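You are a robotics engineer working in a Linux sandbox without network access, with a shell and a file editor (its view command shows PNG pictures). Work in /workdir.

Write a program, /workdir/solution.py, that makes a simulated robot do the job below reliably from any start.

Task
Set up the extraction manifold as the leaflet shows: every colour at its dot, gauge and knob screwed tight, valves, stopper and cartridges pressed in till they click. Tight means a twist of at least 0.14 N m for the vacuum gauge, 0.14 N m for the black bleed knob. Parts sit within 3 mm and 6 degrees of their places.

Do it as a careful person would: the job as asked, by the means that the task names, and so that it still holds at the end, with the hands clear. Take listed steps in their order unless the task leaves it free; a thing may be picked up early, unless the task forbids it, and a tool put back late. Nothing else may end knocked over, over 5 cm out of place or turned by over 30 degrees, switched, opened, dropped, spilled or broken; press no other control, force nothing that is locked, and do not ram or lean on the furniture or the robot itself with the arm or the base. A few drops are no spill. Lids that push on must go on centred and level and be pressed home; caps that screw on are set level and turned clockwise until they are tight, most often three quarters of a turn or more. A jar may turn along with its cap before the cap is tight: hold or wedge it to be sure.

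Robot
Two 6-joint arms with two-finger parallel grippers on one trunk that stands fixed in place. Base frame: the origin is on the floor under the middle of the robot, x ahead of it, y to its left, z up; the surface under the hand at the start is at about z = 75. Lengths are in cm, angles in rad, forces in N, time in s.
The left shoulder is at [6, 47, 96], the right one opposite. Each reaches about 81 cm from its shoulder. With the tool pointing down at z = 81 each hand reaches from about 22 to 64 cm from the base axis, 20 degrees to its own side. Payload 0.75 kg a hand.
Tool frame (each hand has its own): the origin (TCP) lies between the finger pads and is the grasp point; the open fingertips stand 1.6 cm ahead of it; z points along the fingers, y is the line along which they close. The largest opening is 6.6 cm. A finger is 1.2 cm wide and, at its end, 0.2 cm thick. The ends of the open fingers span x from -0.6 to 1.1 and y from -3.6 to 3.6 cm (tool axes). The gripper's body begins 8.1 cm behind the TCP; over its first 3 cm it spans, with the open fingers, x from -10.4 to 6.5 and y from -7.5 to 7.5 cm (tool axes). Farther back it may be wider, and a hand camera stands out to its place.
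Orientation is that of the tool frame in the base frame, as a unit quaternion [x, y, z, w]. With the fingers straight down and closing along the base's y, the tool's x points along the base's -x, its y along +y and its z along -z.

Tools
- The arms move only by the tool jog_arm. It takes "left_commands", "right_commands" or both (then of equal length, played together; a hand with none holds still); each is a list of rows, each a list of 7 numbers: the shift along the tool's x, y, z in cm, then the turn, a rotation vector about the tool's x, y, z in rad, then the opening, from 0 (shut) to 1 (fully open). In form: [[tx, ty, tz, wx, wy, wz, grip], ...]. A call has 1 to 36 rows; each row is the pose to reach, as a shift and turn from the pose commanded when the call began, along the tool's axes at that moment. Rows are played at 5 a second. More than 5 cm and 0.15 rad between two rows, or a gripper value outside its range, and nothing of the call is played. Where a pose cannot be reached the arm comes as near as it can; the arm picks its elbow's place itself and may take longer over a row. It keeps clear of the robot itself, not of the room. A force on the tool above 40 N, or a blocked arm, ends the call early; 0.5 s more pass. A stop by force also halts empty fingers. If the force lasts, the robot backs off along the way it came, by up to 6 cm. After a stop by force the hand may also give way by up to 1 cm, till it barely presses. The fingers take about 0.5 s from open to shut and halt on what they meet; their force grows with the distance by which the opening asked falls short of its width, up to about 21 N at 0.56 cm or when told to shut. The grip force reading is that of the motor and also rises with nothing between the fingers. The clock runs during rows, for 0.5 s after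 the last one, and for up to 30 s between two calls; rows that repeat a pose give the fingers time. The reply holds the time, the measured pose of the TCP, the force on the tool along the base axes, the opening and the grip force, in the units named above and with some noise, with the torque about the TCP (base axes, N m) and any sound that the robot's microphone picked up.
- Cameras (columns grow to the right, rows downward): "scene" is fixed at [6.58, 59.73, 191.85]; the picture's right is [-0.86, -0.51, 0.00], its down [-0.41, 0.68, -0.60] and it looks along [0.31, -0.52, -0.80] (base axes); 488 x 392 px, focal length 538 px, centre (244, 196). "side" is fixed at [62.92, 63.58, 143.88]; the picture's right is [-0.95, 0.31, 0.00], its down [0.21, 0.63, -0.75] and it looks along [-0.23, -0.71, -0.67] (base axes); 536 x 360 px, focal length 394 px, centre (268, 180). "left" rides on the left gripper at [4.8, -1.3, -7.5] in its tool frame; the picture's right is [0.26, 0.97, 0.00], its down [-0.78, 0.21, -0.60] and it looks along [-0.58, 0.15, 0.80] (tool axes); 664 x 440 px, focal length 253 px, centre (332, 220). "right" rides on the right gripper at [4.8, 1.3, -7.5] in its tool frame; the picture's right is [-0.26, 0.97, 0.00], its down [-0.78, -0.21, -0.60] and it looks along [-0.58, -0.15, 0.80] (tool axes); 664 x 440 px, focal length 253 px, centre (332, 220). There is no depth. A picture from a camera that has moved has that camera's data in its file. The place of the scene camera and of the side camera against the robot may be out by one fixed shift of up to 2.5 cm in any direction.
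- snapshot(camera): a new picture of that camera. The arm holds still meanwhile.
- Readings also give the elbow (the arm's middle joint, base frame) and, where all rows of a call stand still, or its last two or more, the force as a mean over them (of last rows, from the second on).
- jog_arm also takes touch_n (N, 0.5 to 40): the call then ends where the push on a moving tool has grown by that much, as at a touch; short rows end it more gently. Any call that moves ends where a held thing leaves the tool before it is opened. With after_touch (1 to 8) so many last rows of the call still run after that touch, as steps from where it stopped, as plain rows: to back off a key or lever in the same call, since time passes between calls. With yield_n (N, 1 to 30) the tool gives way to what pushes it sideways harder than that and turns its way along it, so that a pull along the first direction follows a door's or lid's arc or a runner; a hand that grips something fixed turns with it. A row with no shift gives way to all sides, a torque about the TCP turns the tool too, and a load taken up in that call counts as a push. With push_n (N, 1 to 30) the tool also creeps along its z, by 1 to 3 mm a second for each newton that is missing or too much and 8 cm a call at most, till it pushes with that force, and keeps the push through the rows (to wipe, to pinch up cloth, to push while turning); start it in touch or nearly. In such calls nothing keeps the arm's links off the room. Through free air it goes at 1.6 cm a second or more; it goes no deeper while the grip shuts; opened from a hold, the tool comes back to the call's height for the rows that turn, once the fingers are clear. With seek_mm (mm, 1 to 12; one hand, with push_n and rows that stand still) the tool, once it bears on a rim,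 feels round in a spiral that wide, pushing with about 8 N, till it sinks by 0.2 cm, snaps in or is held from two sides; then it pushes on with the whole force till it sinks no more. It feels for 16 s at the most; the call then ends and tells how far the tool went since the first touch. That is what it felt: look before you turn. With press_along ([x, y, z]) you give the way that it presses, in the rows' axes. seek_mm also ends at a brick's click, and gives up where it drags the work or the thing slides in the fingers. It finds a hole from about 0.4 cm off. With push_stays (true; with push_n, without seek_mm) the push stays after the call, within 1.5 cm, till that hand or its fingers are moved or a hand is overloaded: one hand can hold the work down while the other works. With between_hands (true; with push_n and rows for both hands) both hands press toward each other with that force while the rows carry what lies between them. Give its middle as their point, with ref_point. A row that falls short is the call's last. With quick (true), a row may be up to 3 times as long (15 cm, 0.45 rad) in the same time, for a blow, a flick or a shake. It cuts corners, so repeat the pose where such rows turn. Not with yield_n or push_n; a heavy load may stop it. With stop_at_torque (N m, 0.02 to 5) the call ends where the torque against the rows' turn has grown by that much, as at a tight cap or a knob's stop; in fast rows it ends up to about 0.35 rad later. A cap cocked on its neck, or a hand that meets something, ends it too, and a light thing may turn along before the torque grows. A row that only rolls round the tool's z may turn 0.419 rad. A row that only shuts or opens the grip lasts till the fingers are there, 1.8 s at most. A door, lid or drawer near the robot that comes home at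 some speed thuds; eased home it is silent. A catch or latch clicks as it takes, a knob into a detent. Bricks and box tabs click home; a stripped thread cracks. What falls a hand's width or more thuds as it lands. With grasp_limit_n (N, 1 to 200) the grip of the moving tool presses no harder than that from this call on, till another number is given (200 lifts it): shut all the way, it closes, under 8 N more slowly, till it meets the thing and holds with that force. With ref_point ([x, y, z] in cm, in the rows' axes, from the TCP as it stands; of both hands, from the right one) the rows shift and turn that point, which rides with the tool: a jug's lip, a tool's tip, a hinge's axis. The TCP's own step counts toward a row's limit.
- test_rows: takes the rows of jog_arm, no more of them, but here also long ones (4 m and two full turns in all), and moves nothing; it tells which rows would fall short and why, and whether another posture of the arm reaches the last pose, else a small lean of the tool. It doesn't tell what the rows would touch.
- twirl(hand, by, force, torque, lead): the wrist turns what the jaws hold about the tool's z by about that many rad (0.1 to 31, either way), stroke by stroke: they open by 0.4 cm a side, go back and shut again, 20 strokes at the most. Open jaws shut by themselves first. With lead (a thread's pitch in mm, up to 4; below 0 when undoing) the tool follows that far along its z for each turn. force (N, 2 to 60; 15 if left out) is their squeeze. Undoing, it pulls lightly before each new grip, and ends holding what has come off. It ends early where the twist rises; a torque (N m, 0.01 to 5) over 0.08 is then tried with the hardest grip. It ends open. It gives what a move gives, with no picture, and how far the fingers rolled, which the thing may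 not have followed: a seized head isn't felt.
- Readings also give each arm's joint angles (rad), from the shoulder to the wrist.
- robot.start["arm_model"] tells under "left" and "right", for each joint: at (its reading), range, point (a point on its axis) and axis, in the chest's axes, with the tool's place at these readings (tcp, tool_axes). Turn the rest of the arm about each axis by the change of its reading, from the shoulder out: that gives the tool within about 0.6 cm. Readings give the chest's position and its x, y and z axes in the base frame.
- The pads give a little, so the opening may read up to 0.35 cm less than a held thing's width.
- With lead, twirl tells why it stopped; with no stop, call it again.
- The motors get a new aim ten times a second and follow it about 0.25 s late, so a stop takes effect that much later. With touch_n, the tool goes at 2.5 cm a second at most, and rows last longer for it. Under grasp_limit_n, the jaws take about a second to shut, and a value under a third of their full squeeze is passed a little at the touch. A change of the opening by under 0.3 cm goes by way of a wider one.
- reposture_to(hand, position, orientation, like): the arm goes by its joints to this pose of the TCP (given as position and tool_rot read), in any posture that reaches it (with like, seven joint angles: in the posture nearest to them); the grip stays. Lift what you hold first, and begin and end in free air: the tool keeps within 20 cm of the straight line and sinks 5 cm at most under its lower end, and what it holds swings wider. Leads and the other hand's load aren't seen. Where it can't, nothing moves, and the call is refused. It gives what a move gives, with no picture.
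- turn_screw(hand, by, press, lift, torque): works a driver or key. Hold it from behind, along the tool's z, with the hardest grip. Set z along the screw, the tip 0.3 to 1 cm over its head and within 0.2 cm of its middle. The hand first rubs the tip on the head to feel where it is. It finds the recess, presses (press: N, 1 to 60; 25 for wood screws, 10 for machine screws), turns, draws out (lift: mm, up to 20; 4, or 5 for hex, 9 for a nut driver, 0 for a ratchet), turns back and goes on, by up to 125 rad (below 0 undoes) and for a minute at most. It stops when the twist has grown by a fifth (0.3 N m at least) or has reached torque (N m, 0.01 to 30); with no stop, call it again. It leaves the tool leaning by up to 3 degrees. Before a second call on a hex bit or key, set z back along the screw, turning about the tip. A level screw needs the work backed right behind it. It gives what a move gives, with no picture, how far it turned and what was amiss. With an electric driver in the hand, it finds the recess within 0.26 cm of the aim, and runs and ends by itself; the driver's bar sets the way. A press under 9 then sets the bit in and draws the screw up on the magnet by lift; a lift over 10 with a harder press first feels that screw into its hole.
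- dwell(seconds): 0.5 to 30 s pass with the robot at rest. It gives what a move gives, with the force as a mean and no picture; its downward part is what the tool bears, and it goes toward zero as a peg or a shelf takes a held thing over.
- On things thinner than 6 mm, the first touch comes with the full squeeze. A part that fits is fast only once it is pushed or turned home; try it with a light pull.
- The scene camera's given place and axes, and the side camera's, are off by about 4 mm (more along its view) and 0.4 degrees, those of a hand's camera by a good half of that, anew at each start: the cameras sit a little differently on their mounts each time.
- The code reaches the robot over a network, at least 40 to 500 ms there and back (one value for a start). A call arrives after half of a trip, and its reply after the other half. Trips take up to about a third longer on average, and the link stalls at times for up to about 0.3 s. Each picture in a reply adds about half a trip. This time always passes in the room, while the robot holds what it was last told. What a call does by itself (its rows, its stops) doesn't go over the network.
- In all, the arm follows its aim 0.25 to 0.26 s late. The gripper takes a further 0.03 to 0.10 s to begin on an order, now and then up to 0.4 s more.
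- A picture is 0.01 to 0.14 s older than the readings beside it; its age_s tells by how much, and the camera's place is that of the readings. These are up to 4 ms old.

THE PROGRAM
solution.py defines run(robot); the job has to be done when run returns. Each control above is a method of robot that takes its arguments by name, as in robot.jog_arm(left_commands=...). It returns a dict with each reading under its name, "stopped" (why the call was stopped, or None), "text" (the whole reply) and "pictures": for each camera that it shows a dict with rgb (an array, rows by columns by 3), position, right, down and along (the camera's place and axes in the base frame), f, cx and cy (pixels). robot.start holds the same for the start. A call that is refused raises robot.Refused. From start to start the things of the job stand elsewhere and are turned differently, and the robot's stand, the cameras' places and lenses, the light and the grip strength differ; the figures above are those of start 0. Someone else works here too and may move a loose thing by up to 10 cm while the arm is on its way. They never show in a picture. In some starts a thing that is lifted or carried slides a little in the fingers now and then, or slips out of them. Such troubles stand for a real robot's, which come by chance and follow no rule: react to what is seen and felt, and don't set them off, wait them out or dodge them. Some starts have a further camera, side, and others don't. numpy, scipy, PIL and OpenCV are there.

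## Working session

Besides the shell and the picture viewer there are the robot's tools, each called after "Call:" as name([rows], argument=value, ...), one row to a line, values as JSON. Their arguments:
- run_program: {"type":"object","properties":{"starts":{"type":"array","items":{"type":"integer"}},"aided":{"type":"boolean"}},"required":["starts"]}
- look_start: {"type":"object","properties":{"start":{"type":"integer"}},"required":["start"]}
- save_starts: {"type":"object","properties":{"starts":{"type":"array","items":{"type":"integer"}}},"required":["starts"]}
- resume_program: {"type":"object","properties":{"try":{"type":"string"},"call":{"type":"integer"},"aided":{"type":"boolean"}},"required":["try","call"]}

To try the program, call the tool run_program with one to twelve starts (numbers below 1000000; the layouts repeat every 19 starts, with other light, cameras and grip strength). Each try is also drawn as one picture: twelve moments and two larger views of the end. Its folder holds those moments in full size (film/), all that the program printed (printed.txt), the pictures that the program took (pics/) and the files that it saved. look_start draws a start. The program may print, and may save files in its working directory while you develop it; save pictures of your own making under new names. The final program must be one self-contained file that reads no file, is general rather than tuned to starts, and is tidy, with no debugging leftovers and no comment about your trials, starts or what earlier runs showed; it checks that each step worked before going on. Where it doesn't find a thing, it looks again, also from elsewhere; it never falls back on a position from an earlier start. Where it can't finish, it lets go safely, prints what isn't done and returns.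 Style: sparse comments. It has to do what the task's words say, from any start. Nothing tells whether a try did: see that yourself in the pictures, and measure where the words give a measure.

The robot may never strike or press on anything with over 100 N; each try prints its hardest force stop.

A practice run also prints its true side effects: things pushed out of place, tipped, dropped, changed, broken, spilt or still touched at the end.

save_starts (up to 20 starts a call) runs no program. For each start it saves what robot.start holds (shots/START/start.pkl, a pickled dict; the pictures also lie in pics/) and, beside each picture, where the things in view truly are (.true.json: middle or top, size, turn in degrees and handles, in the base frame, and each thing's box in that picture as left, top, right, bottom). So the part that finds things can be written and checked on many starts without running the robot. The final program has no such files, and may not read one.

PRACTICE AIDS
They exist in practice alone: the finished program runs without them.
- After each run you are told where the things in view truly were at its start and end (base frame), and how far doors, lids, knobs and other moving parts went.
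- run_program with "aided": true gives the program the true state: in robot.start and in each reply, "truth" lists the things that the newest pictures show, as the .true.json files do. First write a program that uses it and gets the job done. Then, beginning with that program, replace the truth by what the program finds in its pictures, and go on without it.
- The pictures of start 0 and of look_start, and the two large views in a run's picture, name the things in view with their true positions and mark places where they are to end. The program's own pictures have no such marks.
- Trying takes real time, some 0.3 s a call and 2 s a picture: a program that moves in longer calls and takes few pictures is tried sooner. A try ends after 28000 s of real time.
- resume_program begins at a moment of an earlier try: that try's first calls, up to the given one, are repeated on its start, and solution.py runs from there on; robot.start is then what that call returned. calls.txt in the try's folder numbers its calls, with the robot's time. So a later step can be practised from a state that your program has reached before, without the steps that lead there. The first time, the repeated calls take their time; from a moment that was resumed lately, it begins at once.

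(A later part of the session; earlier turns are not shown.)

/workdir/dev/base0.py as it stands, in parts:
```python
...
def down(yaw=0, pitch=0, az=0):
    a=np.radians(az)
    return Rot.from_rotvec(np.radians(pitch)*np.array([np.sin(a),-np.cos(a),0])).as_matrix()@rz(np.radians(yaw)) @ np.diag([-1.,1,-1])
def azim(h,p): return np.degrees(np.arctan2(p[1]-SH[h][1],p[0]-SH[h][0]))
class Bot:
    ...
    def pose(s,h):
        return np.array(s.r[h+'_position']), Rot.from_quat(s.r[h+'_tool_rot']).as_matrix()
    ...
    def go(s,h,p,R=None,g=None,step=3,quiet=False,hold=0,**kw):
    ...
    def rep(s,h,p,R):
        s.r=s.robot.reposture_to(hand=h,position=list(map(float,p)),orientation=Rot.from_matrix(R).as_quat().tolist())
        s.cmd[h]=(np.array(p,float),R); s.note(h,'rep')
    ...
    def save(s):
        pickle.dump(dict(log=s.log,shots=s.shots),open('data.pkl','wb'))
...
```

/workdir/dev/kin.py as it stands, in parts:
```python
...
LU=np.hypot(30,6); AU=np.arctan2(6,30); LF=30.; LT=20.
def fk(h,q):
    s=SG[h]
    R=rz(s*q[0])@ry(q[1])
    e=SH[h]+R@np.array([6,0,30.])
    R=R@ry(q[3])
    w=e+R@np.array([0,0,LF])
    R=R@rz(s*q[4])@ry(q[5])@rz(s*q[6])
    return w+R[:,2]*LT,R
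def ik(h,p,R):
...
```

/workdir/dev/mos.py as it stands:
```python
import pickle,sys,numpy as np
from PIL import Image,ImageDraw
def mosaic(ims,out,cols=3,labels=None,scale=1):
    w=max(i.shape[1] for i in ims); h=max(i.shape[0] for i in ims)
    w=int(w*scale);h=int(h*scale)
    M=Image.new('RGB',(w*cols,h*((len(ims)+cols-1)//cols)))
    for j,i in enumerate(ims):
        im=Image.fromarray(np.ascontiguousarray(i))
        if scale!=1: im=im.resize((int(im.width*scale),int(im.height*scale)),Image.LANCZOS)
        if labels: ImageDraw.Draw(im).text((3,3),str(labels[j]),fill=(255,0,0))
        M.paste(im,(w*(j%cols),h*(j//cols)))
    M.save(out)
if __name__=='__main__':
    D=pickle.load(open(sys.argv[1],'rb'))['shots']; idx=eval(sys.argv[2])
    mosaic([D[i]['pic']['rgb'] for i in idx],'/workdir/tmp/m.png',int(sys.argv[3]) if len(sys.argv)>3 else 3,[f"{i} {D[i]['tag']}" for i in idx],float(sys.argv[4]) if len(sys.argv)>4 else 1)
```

View /workdir/tmp/m1.png

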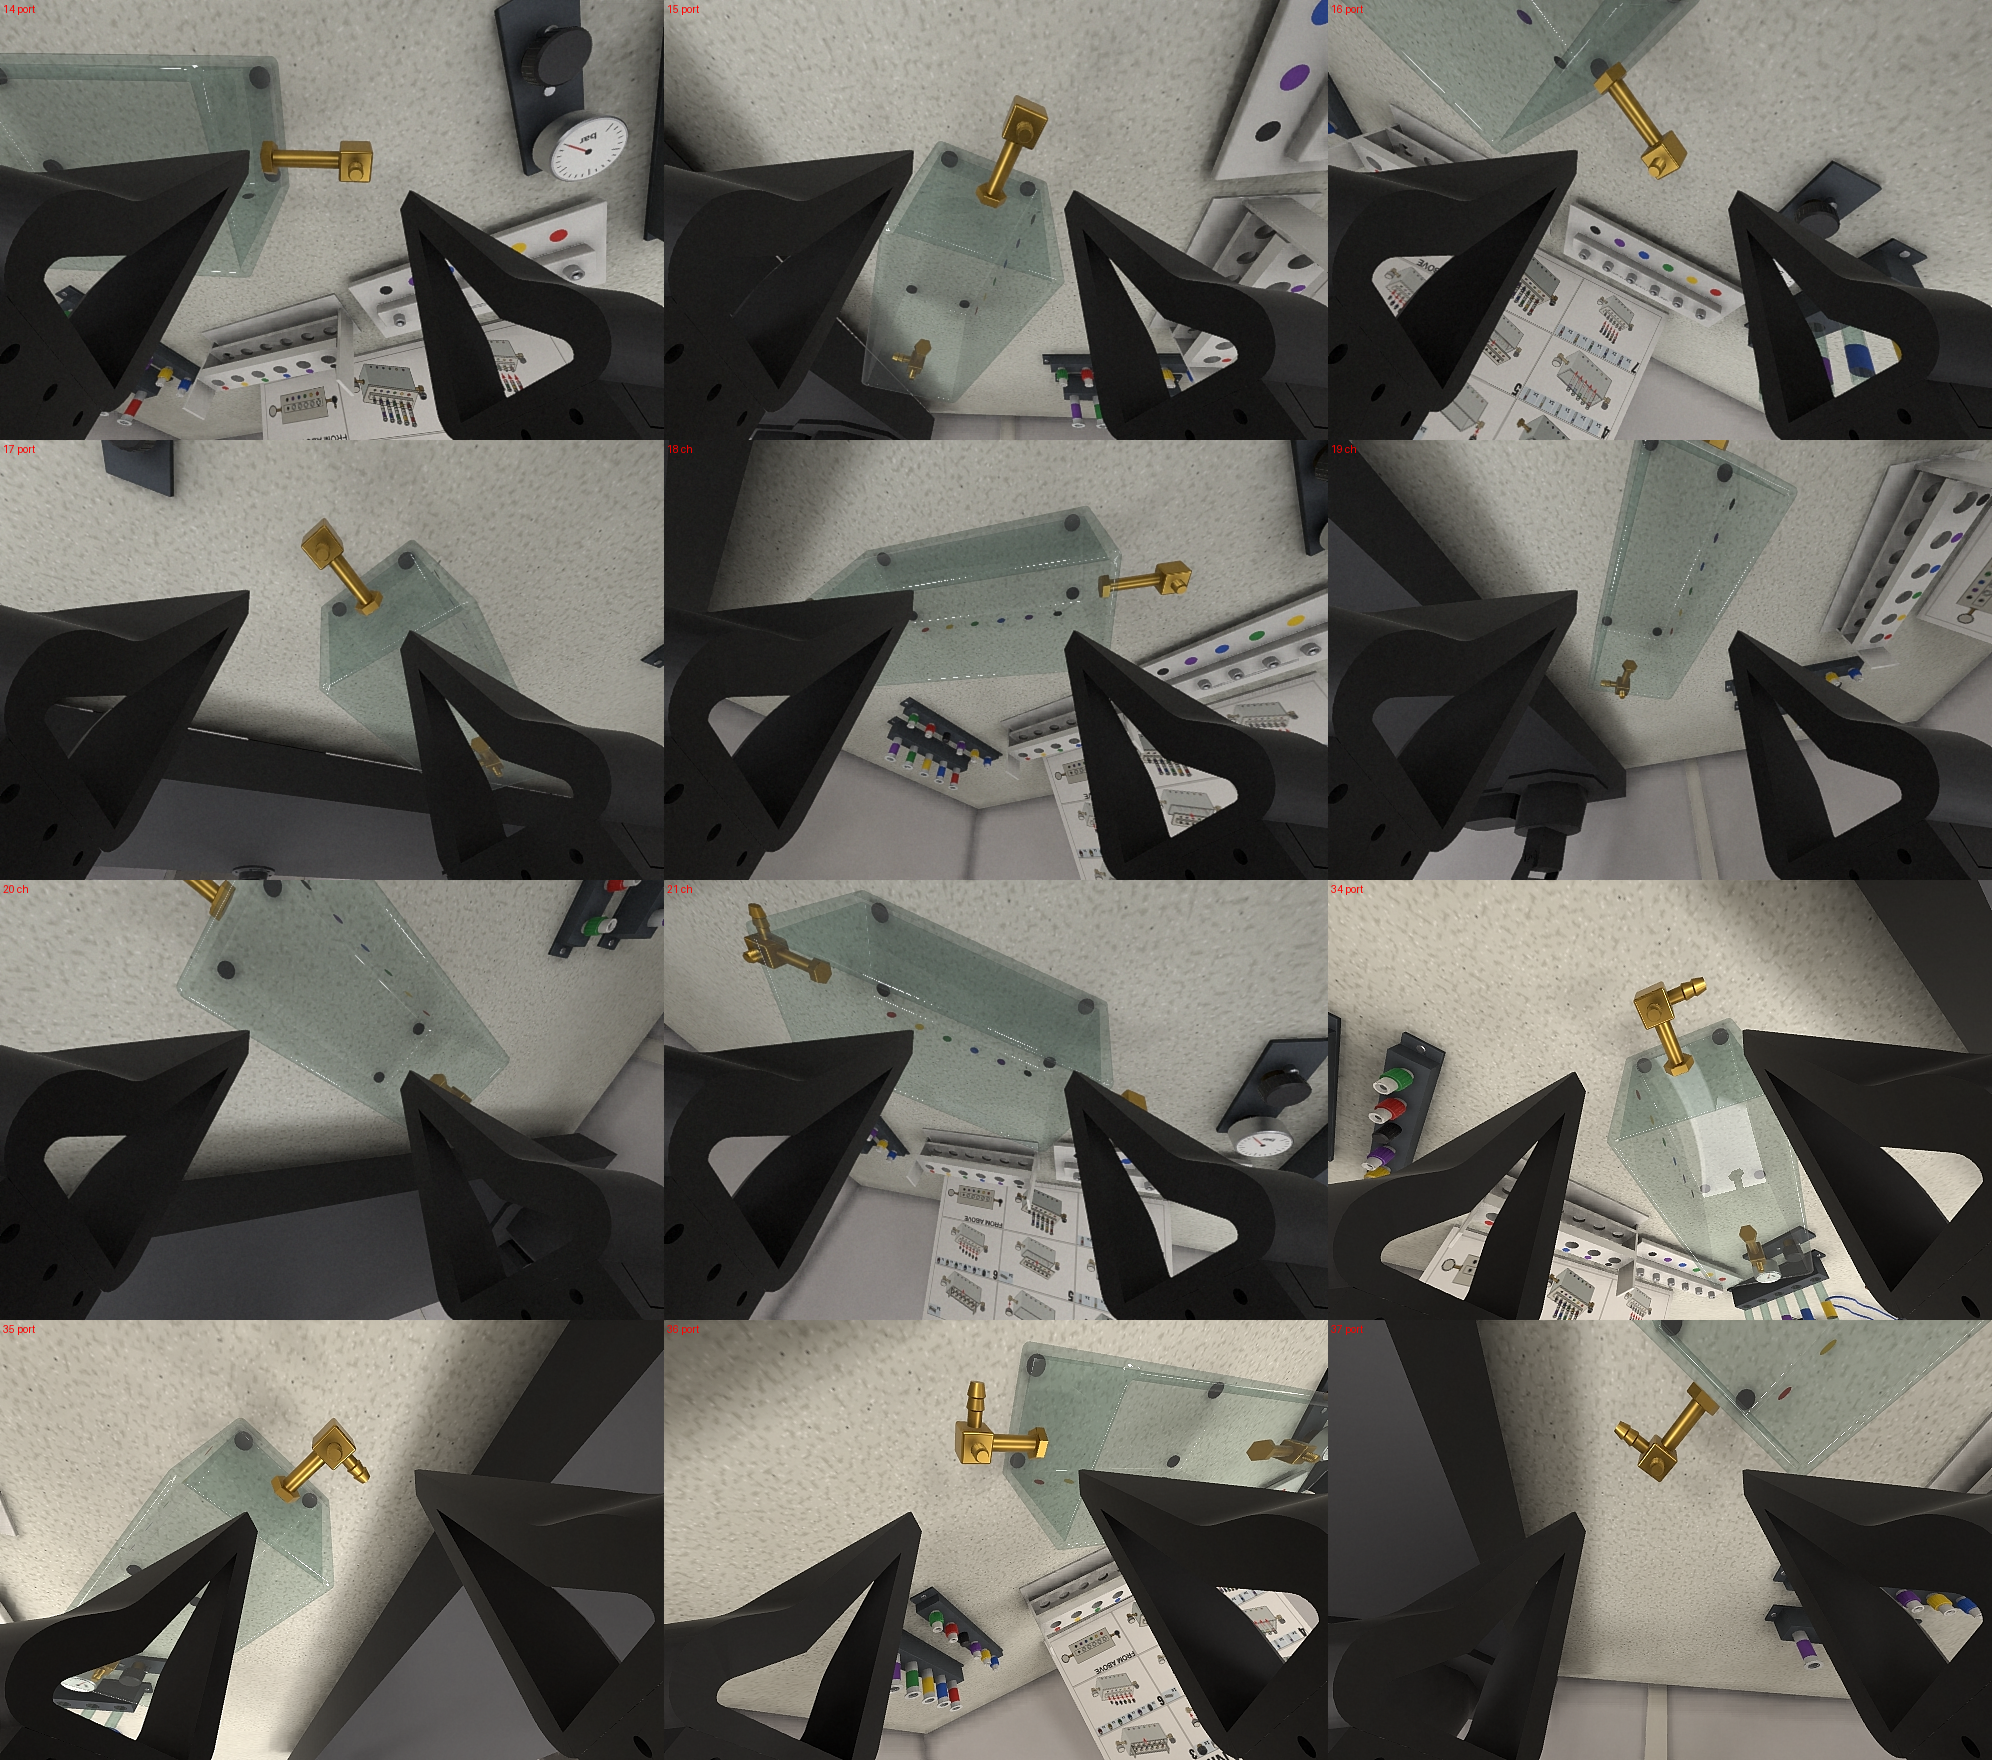

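View /workdir/tmp/m.png

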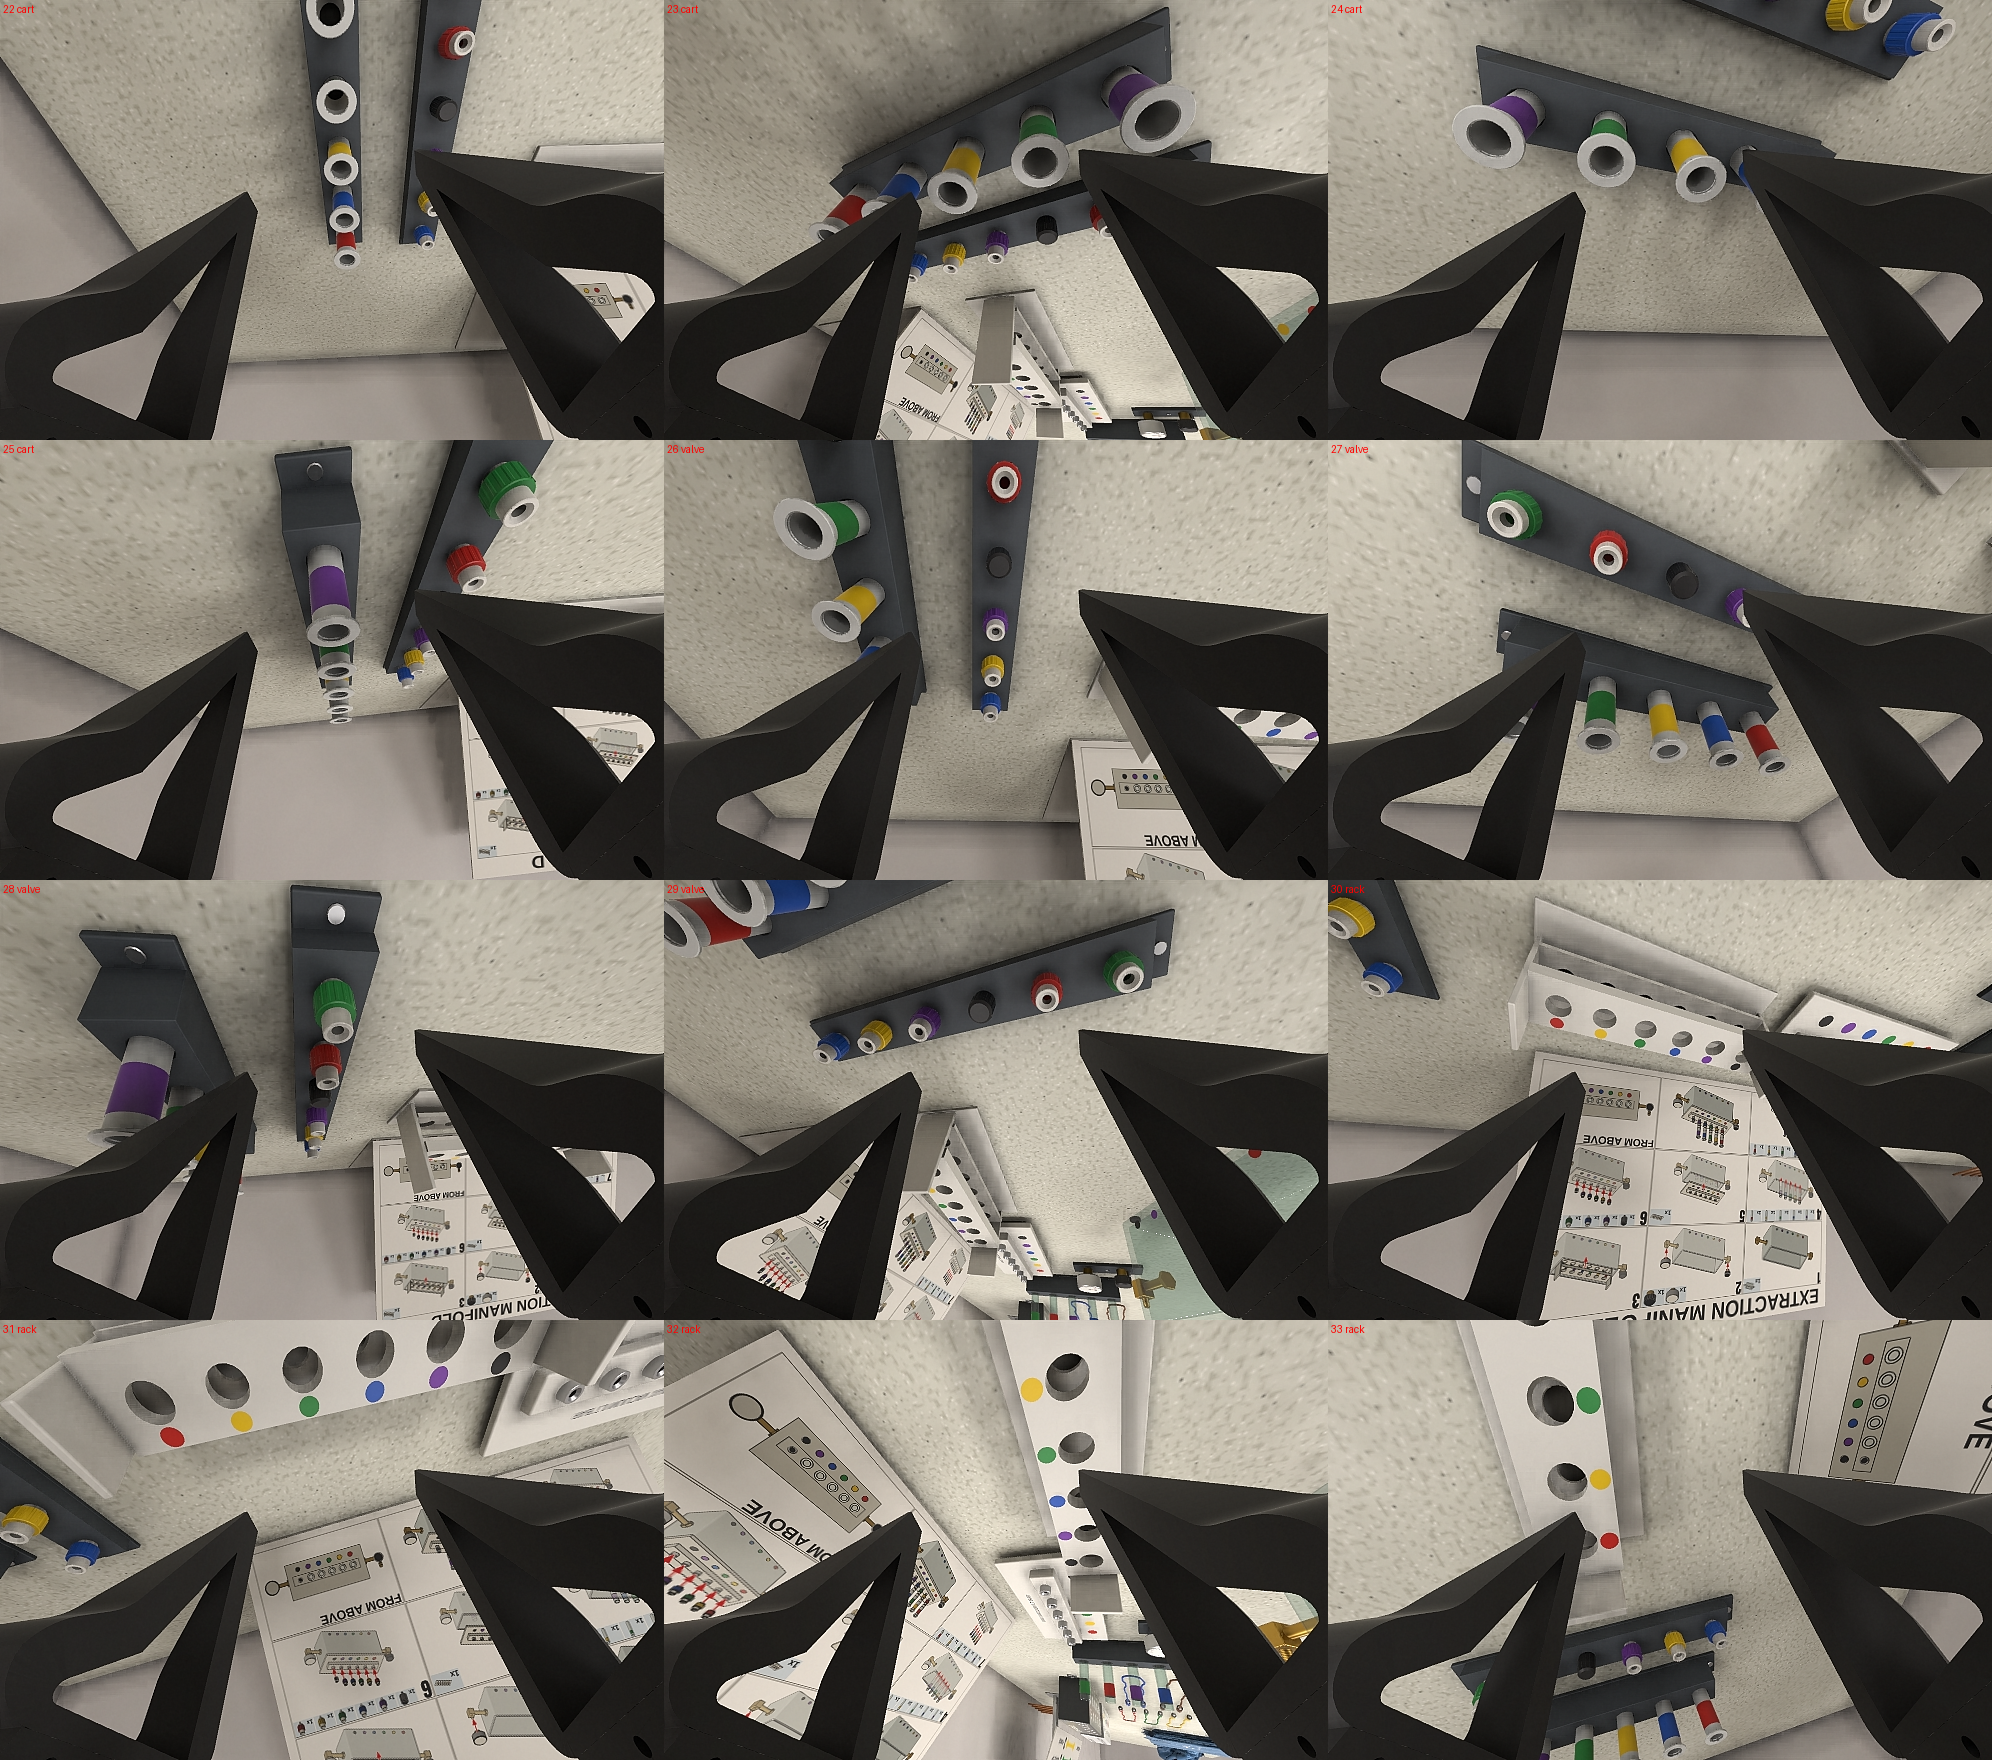

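```bash
cd /workdir/dev; cat > a1.py <<'EOF'
from kin import *
import pickle
np.set_printoptions(linewidth=200,suppress=True,precision=3)
D=pickle.load(open('../runs/005_start0/data.pkl','rb'))
prev={}
for e in D['log']:
    h=e['h']; qc=ik(h,*e['cmd']); r=e['r']; q=np.array(r[h+'_joint angles'])
    qp=ik(h,np.array(r[h+'_position']),Rot.from_quat(r[h+'_tool_rot']).as_matrix())
    if qc is None: print('none'); continue
    J=[0,1,3,4,5,6]
    print(h[0],e['kind'],q[J],'err',((q-qc)[J]*1000).round().astype(int),'mv',np.sign((q-prev.get(h,q)).round(2)[J]).astype(int), 'pq',((qp-q)[J]*1000).round().astype(int))
    prev[h]=q
EOF
python3 a1.py | cut -c1-170
```

```text
r rep [ 0.007 -0.302  1.939  0.     1.531  0.002] err [ 7 26 -4  0  5  2] mv [0 0 0 0 0 0] pq [ 1 -3  2  0 -2  2]
l rep [ 0.81   0.093  1.536 -0.002  1.555  0.113] err [ 6 43 -7 -2  6  7] mv [0 0 0 0 0 0] pq [ 0 -3  1  0  0  3]
l go [ 0.663  0.267  1.267 -0.002  1.621  0.108] err [ 5  0 18 -2 -5  0] mv [-1  1 -1  0  1 -1] pq [ 0 -3  4  0 -3  2]
l go [ 0.555  0.588  1.244 -0.002  1.333  0.   ] err [ 5 11  6 -2  6  0] mv [-1  1 -1  0 -1 -1] pq [ 0 -2  3  0  0  0]
l go [ 0.553  0.712  1.213 -0.002  1.239 -0.002] err [ 3  8  7 -2  7 -2] mv [ 0  1 -1  0 -1  0] pq [ 1 -2  2  0  1  1]
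l go [ 0.559  0.712  1.225  0.     1.222 -1.033] err [-2 20 -3  0  0  3] mv [ 1  0  1  0 -1 -1] pq [ 1 -2  3  0  0  2]
l go [ 0.555  0.344  2.068 -0.044  0.079 -0.298] err [ -2  44  -4  14   8 -12] mv [ 0 -1  1 -1 -1  1] pq [ -2  -3   4  22  -4 -22]
l go [ 0.543  0.675  1.213 -0.005  1.269  1.033] err [ 4  7 11 -5 -3 -3] mv [-1  1 -1  1  1  1] pq [ 0 -2  2 -1 -1  0]
l go [0.445 0.677 1.025 0.    1.489 0.103] err [ 3 38 10  0  2  9] mv [-1  0 -1  0  1 -1] pq [ 0 -2  1 -1  0  1]
l go [0.351 0.707 1.025 0.    1.428 0.   ] err [ 3  1 19  0 -1  0] mv [-1  1  0  0 -1 -1] pq [-1 -1 -2 -1  3 -1]
l go [0.342 0.614 1.328 0.007 1.08  1.21 ] err [ -5  54  -7   7   7 -10] mv [-1 -1  1  1 -1  1] pq [ 0 -2  2 -1  0  3]
l go [ 0.349  0.606  1.339 -0.003  1.072 -1.215] err [ 0 46  4 -3 -1  5] mv [ 1 -1  1 -1 -1 -1] pq [ 0 -2  1  2 -1 -1]
l go [ 0.387  0.293  1.969  0.007  0.405 -0.009] err [-3 43 -7  7 12 -9] mv [ 1 -1  1  1 -1  1] pq [ 0 -2  2  0  1 -1]
l go [ 0.463  0.464  1.372  0.026  0.967 -0.079] err [-4  2 15 -4 -7  7] mv [ 1  1 -1  1  1 -1] pq [ 0 -3  6  1 -3  0]
l go [ 0.538  0.829  0.899 -0.003  1.082 -0.002] err [-2  9  9 -3 -1 -2] mv [ 1  1 -1 -1  1  1] pq [ 1 -3  3 -1 -2  2]
l go [0.539 1.031 0.681 0.002 1.068 0.517] err [-1 12  2  2  9 -6] mv [ 0  1 -1  0 -1  1] pq [-1 -1  3  0  0  0]
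l go [0.492 1.054 0.675 0.002 1.051 0.518] err [ 3 15 -8 -2 15  4] mv [-1  1 -1  0 -1  0] pq [-1 -2  1  0  1  1]
l go [ 0.531  1.054  0.663  0.003  1.138 -0.876] err [-3 58  5  0 -1  4] mv [ 1  0 -1  0  1 -1] pq [-1 -2  2  3  0 -2]
l go [ 0.546  1.021  0.728 -0.005  1.07   1.923] err [-3 57  1 -1  3 -6] mv [ 1 -1  1 -1 -1  1] pq [ 0 -5  8  0 -2  1]
l go [ 0.661  0.937  0.578  0.003  1.684 -0.131] err [-3 56  6  3 -5  4] mv [ 1 -1 -1  1  1 -1] pq [ 1 -1 -1  0  2  0]
l go [ 0.796  0.892  0.787  0.002  1.517 -0.007] err [-2 56 -3  2  2 -7] mv [ 1 -1  1  0 -1  1] pq [ 0 -3  4 -1 -2  1]
l go [ 0.808  0.885  0.799 -0.002  1.513 -1.203] err [-1 57 -6 -2  5  8] mv [ 1 -1  1  0  0 -1] pq [ 0 -1  2  1  1  1]
l go [0.784 0.539 1.449 0.01  0.855 0.855] err [-3 48  0  5  3 -4] mv [-1 -1  1  1 -1  1] pq [ 0  0 -1  0  2 -1]
l go [ 0.801  0.81   0.866 -0.002  1.48  -2.257] err [-2  8 13 -2 -6  7] mv [ 1  1 -1 -1  1 -1] pq [ 0 -2  0  1  0  2]
l go [ 0.897  0.646  1.009  0.021  1.368 -0.122] err [-2 54 -5  1  6 -9] mv [ 1 -1  1  1 -1  1] pq [-1 -2  3  0 -1  0]
l go [ 1.009  0.642  1.014  0.     1.367 -0.007] err [-1 46  8  0  3 -7] mv [ 1  0  1 -1  0  1] pq [-1 -1  2  1 -2  1]
l go [ 0.974  0.66   0.913  0.005  1.408 -1.08 ] err [ 1  8 10 -2 -4  5] mv [-1  1 -1  0  1 -1] pq [ 0 -1  0 -1  2  1]
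l go [ 0.986  0.578  1.21   0.005  1.059 -2.295] err [ 2 53 -6 -5  8  4] mv [ 1 -1  1  0 -1 -1] pq [ 0 -2  1  0  3  0]
l go [ 1.026  0.499  1.368 -0.005  0.983  0.536] err [ -2  54 -11   2  14  -9] mv [ 1 -1  1 -1 -1  1] pq [ 0 -2  1  0  0  0]
l go [0.808 0.086 1.614 0.007 1.473 0.11 ] err [  4  32   9   7 -10   4] mv [-1 -1  1  1  1 -1] pq [-1 -2  1  1  0  0]
l go [-0.131 -0.431  2.049 -0.002  1.552 -0.134] err [ 5 24  4 -2  1  2] mv [-1 -1  1 -1  1 -1] pq [-1 -2  0  1  0 -2]
r go [ 0.08   0.084  1.518  0.     1.555 -0.038] err [-4  4 13  0 -2  5] mv [ 1  1 -1  0  1 -1] pq [ 1 -1  1 -2  2  1]
r go [ 0.12   0.602  1.248  0.     1.312 -0.009] err [-7  2 18  0  0 -9] mv [ 1  1 -1  0 -1  1] pq [ 0 -2  2 -1  0  1]
r go [ 0.14   0.571  1.503 -0.002  0.942 -1.206] err [ 0 46  0  1  3  1] mv [ 1 -1  1  0 -1 -1] pq [ 0 -2  1  0  3  1]
r go [0.115 0.567 1.504 0.005 0.939 1.199] err [ 1 42  1  2  0 -8] mv [-1  0  0  1  0  1] pq [ 0 -2  3 -1  2  2]
r go [ 0.15   0.288  2.108 -0.019  0.262  0.023] err [  3  40  -4 -19   4  23] mv [ 1 -1  1 -1 -1 -1] pq [ 0 -2  4  7 -2 -6]
r go [ 0.209  0.482  1.307  0.002  1.363 -0.054] err [ -4   4  17   2 -11   1] mv [ 1  1 -1  1  1 -1] pq [ 1 -4  4 -1 -1  3]
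r go [ 0.265  0.73   1.148  0.002  1.288 -0.002] err [-3 13  1  2 10 -2] mv [ 1  1 -1  0 -1  1] pq [ 1 -3  4 -1 -3  1]
r go [0.257 0.579 1.524 0.009 0.909 1.192] err [-2 44  1  5  0 -8] mv [-1 -1  1  1 -1  1] pq [-1 -1  1 -2  1  4]
r go [ 0.314  0.356  2.091 -0.009  0.211  0.01 ] err [-1 40 -3 -9  3 10] mv [ 1 -1  1 -1 -1 -1] pq [ 0 -2  1 -1  0  3]
r go [ 0.295  0.524  1.527 -0.007  0.932 -1.194] err [-2  4 14 -3 -3  6] mv [-1  1 -1  0  1 -1] pq [ 0 -3  5  1 -3  0]
r go [ 0.403  0.524  1.326  0.052  0.993 -0.147] err [ -5  29  24   4  -5 -10] mv [ 1  0 -1  1  1  1] pq [ 0 -1 -1 -1  3  3]
r go [0.527 0.75  0.953 0.    1.11  0.002] err [  1   5  25   0 -10   2] mv [ 1  1 -1 -1  1  1] pq [ 0 -4  7  0 -5  0]
r go [0.527 0.942 0.726 0.    1.143 0.517] err [ -1   6  25   1 -12  -9] mv [ 0  1 -1  0  1  1] pq [-1 -2  3 -1 -2  1]
r go [ 0.52   0.946  0.73   0.005  1.161 -0.878] err [ 0 43 -8  2  9  2] mv [-1  0  0  0  1 -1] pq [ 0 -4  5  2 -4  0]
r go [0.475 0.908 0.864 0.003 1.079 1.909] err [  2  55  -2   3   5 -10] mv [-1 -1  1  0 -1  1] pq [-1 -2  1  1  1  0]
r go [ 0.614  0.557  1.234  0.002  1.395 -0.237] err [ -3  53 -12   2   4   8] mv [ 1 -1  1  0  1 -1] pq [ 1 -3  2  0 -1  2]
r go [ 0.857  0.211  1.899  0.003  1.072 -0.007] err [-5 40 -7  3  7 -7] mv [ 1 -1  1  0 -1  1] pq [ 0 -3  2  1 -1 -1]
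r go [ 0.876  0.201  1.915  0.     1.063 -1.203] err [-3 34  3  0  0  2] mv [ 1 -1  1  0 -1 -1] pq [ 0 -2  0  0  1  1]
r go [ 0.841 -0.037  2.26   0.01   0.6    1.019] err [-1 29 -1 -2  3  1] mv [-1 -1  1  1 -1  1] pq [ 0 -2  1  0  1  1]
r go [ 0.859  0.159  1.941 -0.003  1.056  2.086] err [ 5  4 12 -3 -2  0] mv [ 1  1 -1 -1  1  1] pq [ 1 -2  0 -1  1  1]
r go [ 0.883  0.248  1.552  0.002  1.353 -0.019] err [ -3   2  19   2 -10   6] mv [ 1  1 -1  0  1 -1] pq [ 1 -1  1 -1 -1  0]
r go [ 0.911  0.459  1.227  0.     1.47  -0.002] err [ 0  9  7  0 -2 -2] mv [ 1  1 -1  0  1  1] pq [ 0 -2  2  0 -1  2]
r go [ 0.96   0.335  1.489 -0.007  1.189  1.271] err [-1 43  1  2  2 -3] mv [ 1 -1  1 -1 -1  1] pq [-1 -2  3 -1 -3  1]
r go [ 0.878  0.356  1.471  0.003  1.157 -1.778] err [ 4  5 14 -4 -2  7] mv [-1  1 -1  1 -1 -1] pq [ 0 -1  2  1  1  1]
r go [ 0.915  0.386  1.464 -0.01   1.138 -3.04 ] err [  -12    -9    14    -7    15 -5500] mv [ 1  1 -1 -1 -1 -1] pq [-1 -1  0  0  2 -1]
r go [ 0.92   0.386  1.464 -0.016  1.131 -3.04 ] err [  218   449  -214   -16  -396 -3044] mv [ 1  0  0 -1 -1  0] pq [ 0 -2  1 -2  1  1]
```

```bash
cd /workdir
cat > dev/crop.py <<'EOF'
import pickle,sys,numpy as np,cv2
from mos import mosaic
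def crop(im,x,y,w,h,s):
    return cv2.resize(np.ascontiguousarray(im[max(0,y):y+h,max(0,x):x+w]),None,fx=s,fy=s,interpolation=cv2.INTER_CUBIC)
if __name__=='__main__':
    D=pickle.load(open(sys.argv[1],'rb'))['shots']; L=eval(sys.argv[2]); w,h,s=eval(sys.argv[3])
    g=float(sys.argv[5]) if len(sys.argv)>5 else 1
    mosaic([(255*(crop(D[i]['pic']['rgb'],x,y,w,h,s)/255.)**g).astype(np.uint8) for i,x,y in L],'/workdir/tmp/m.png',int(sys.argv[4]),[str(l) for l in L])
EOF
cd dev; python3 crop.py ../runs/005_start0/data.pkl "[(3,220,10),(1,0,60),(11,230,80),(28,240,60),(25,240,80),(31,0,10),(30,160,10),(14,230,90),(36,270,40)]" "180,170,3" 3 0.7
```

```text
(no output)
```

View /workdir/tmp/m.png

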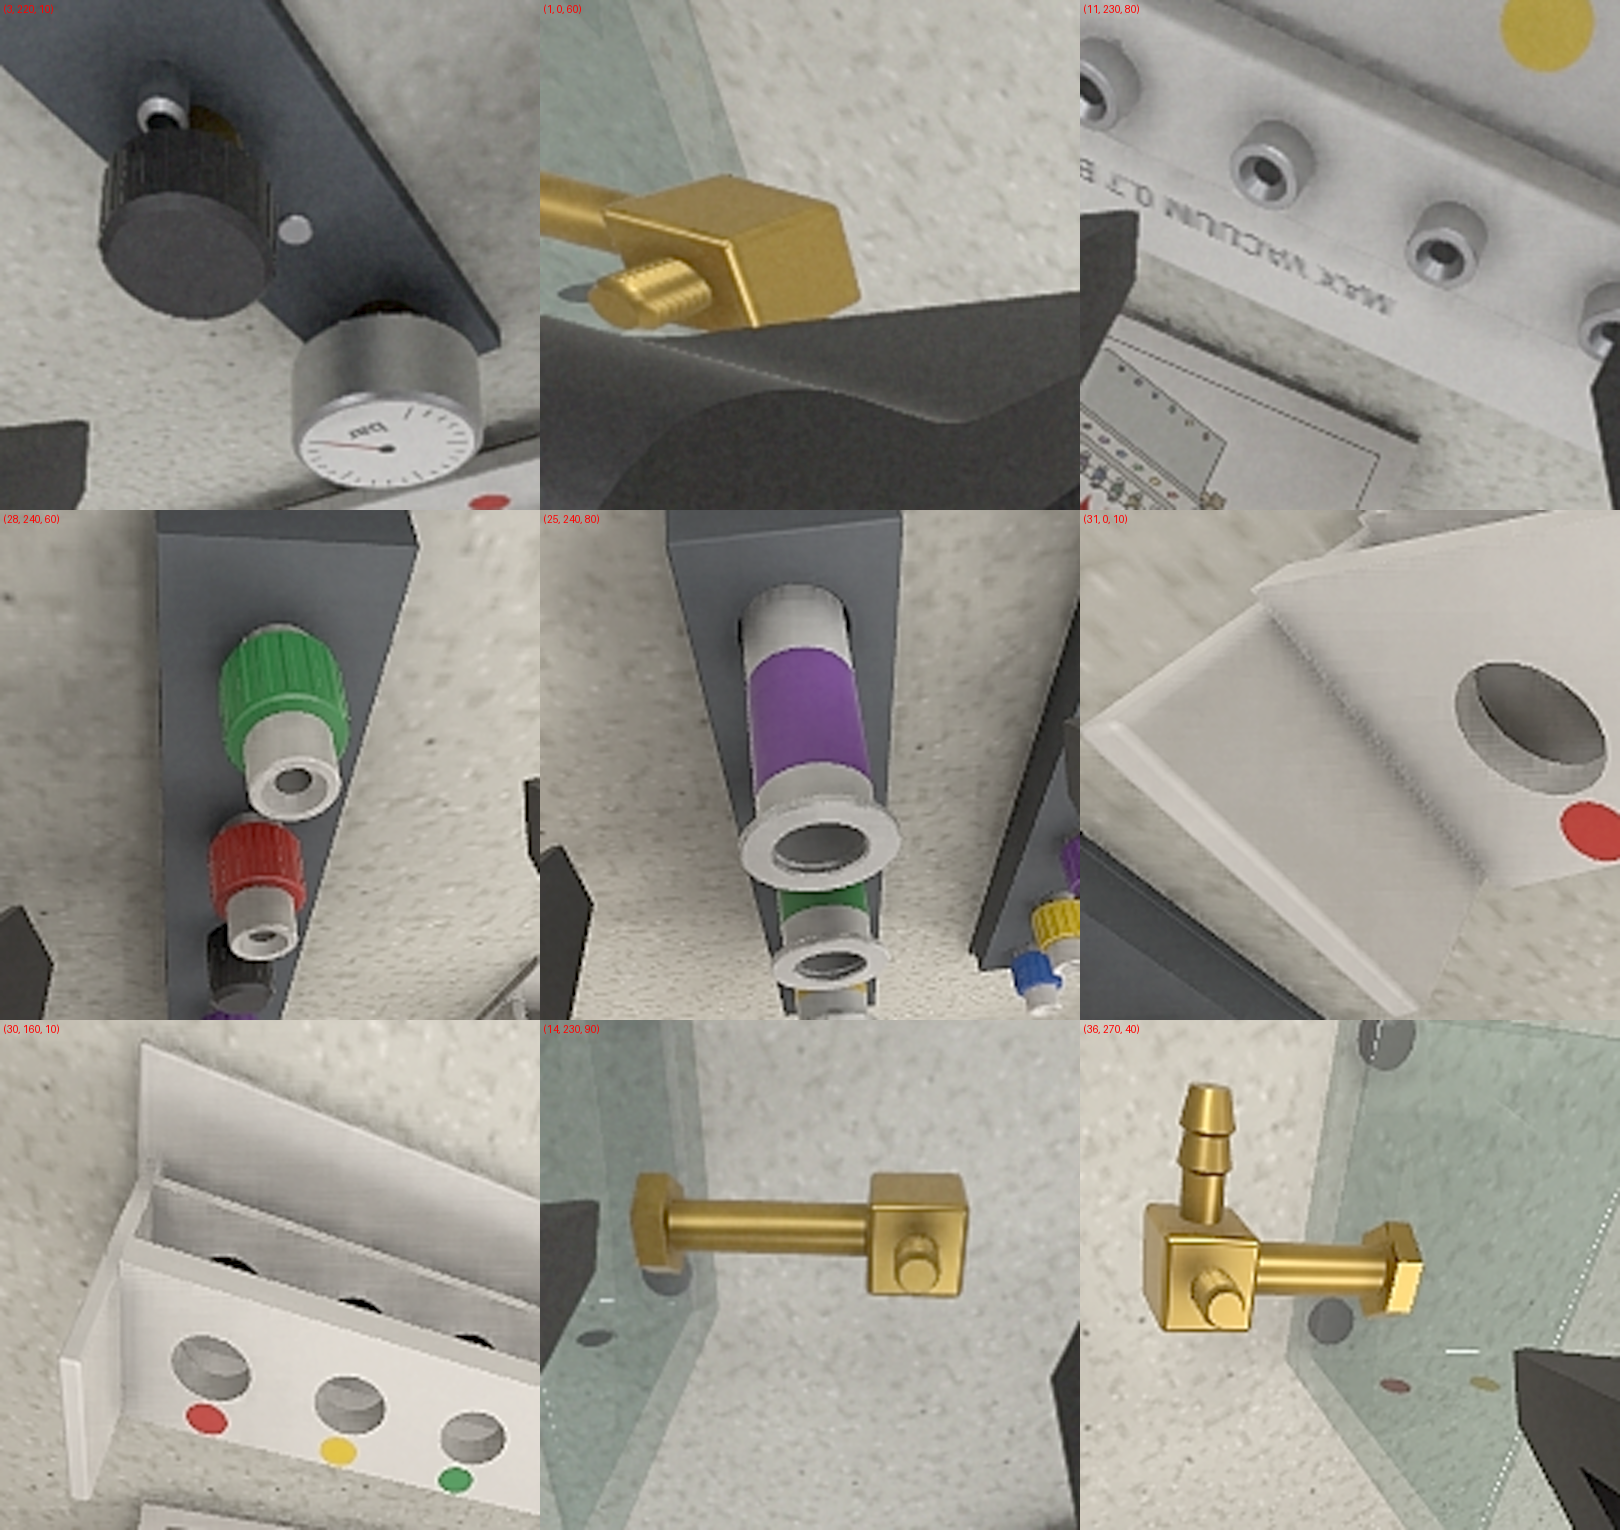

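```bash
cd /workdir/dev; cat >> kin.py <<'EOF'
J6=[0,1,3,4,5,6]
def jac(h,q):
    p,R=fk(h,q); J=np.zeros((6,6))
    for k,j in enumerate(J6):
        qq=np.array(q,float); qq[j]+=1e-5; p2,R2=fk(h,qq)
        J[:3,k]=(p2-p)/1e-5/100; J[3:,k]=Rot.from_matrix(R2@R.T).as_rotvec()/1e-5
    return J
EOF
cat > a2.py <<'EOF'
from kin import *
import pickle
np.set_printoptions(linewidth=200,suppress=True,precision=3)
D=pickle.load(open('../runs/005_start0/data.pkl','rb'))
E=[];T=[];G=[]
for e in D['log'][:-2]:
    h=e['h']; qc=ik(h,*e['cmd']); r=e['r']
    q=ik(h,np.array(r[h+'_position']),Rot.from_quat(r[h+'_tool_rot']).as_matrix())
    tau=jac(h,q).T@np.r_[r[h+'_force'],r[h+'_ft_torque']]
    E.append((q-qc)[J6]);T.append(tau);G.append([np.sin(q[1]+AU),np.sin(q[1]+q[3]),np.sin(q[1]+q[3]+q[5]),1])
E=np.array(E)*1000;T=np.array(T);G=np.array(G)
for j in range(6):
    A=np.c_[T[:,j],G]; c=np.linalg.lstsq(A,E[:,j],rcond=None)[0]
    print(j,c,'res',np.std(A@c-E[:,j]),'of',np.std(E[:,j]))
for j in (1,2):
    o=np.argsort(G[:,0]); print(np.c_[G[o,0],G[o,1],T[o,j],E[o,j]][::2].round(2).tolist())
EOF
python3 a2.py
```

```text
0 [ 4.189 -4.261  6.176  1.142 -3.719] res 2.470556322658015 of 3.1455375755460304
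1 [ -6.16   16.98  -33.743  19.941  49.871] res 18.637764836115295 of 20.26789657810561
2 [ 2.297 -4.763 10.089  1.56  -0.648] res 5.672543056709532 of 9.832063527782676
3 [ 3.242  0.22  -6.864  5.783  5.954] res 5.7985336016279225 of 5.964968767781354
4 [-1.113  3.283 -9.099  3.718  6.955] res 5.681226993367791 of 6.5065890339400045
5 [ 50.259  -1.392  -1.72  -15.639   4.423] res 7.229368029182048 of 7.816267394842798
[[-0.23, 1.0, 0.14, 21.53], [0.16, 0.8, 0.35, 27.25], [0.28, 0.99, -0.01, 30.03], [0.35, 0.86, 0.87, 2.63], [0.39, 0.86, -0.03, 37.15], [0.44, 1.0, 0.73, -3.28], [0.47, 0.77, 1.21, 41.19], [0.51, 0.67, 1.28, 40.93], [0.52, 0.97, 0.87, 4.1], [0.61, 0.96, 0.65, -1.1], [0.64, 0.96, 0.42, 52.43], [0.66, 0.96, 2.66, 27.62], [0.68, 0.98, -0.29, 49.81], [0.69, 0.88, -0.4, 43.54], [0.7, 0.86, 0.17, 42.87], [0.72, 0.96, 1.53, -0.02], [0.72, 0.93, -0.09, 52.03], [0.75, 1.0, -0.66, 51.68], [0.76, 0.95, 1.7, 5.21], [0.79, 0.99, 0.73, 0.05], [0.79, 0.93, -1.4, 17.98], [0.81, 0.99, 2.22, 0.73], [0.85, 0.99, 2.0, 6.03], [0.89, 0.99, -1.71, 53.51], [0.91, 1.0, 0.77, 55.03], [0.91, 0.99, 1.6, 39.33], [0.94, 0.99, 2.7, 10.11], [0.95, 0.99, -1.93, 13.29]]
[[-0.23, 1.0, -1.9, 3.74], [0.16, 0.8, -2.7, -0.38], [0.28, 0.99, -3.26, 9.46], [0.35, 0.86, 3.69, 12.51], [0.39, 0.86, -3.58, -5.39], [0.44, 1.0, 3.76, 22.18], [0.47, 0.77, -2.66, -4.73], [0.51, 0.67, -2.31, -0.1], [0.52, 0.97, 4.14, 15.73], [0.61, 0.96, 3.38, 20.59], [0.64, 0.96, -3.62, -9.96], [0.66, 0.96, 3.03, 23.15], [0.68, 0.98, -4.34, -10.17], [0.69, 0.88, -4.24, 0.69], [0.7, 0.86, -3.49, 1.58], [0.72, 0.96, 4.58, 20.09], [0.72, 0.93, -4.3, -5.3], [0.75, 1.0, -4.29, -1.72], [0.76, 0.95, 4.76, 13.01], [0.79, 0.99, 3.25, 16.75], [0.79, 0.93, -1.99, -0.09], [0.81, 0.99, 5.5, 32.19], [0.85, 0.99, 4.88, 12.92], [0.89, 0.99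, -5.36, 0.73], [0.91, 1.0, -2.19, 5.48], [0.91, 0.99, 0.75, -2.41], [0.94, 0.99, 5.05, 5.16], [0.95, 0.99, -1.16, -6.77]]
```

```bash
cd /workdir; cat > dev/e3.py <<'EOF'
def run(robot):
    np.set_printoptions(linewidth=200,suppress=True,precision=2)
    b=Bot(robot); h='left'
    b.rep('right',[32,-47,105],down())
    P=np.array([34,2,96.]); R=down(azim(h,P))
    b.go(h,P+[0,0,4],R); b.go(h,P,R)
    def show(tag):
        p,Rm=b.pose(h); q=ik(h,p,Rm); qc=ik(h,*b.cmd[h]); tau=jac(h,q).T@np.r_[b.r[h+'_force'],b.r[h+'_ft_torque']]
        print(tag,b.cmd[h][0]-P,p-P,((q-qc)[J6]*1000).round().astype(int),b.r[h+'_force'],tau[:3])
    show('start')
    for k in range(2):
        b.r=robot.dwell(seconds=3); show('dwell')
    c=P.copy()
    for d,n in (([0,0,-.1],6),([0,0,.4],10),([0,0,.1],4),([0,0,-.4],9),([.1,0,0],8),([-.1,0,0],10),([0,.1,0],8),([0,-.1,0],8)):
        for k in range(n):
            c=c+d; b.go(h,c,R,quiet=True); show('s')
    b.r=robot.dwell(seconds=3); show('dwell')
    b.go(h,P+[0,0,6],R,quiet=True); show('up')
    for k in range(3):
        b.r=robot.dwell(seconds=3); show('dwell')
    b.go(h,P+[0,0,0],R,quiet=True,step=0.3); show('slowdown')
    b.go(h,P+[0,0,6],R,quiet=True,step=0.3); show('slowup')
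    b.save()
EOF
cat dev/kin.py dev/base0.py dev/e3.py > solution.py
```

```text
(no output)
```

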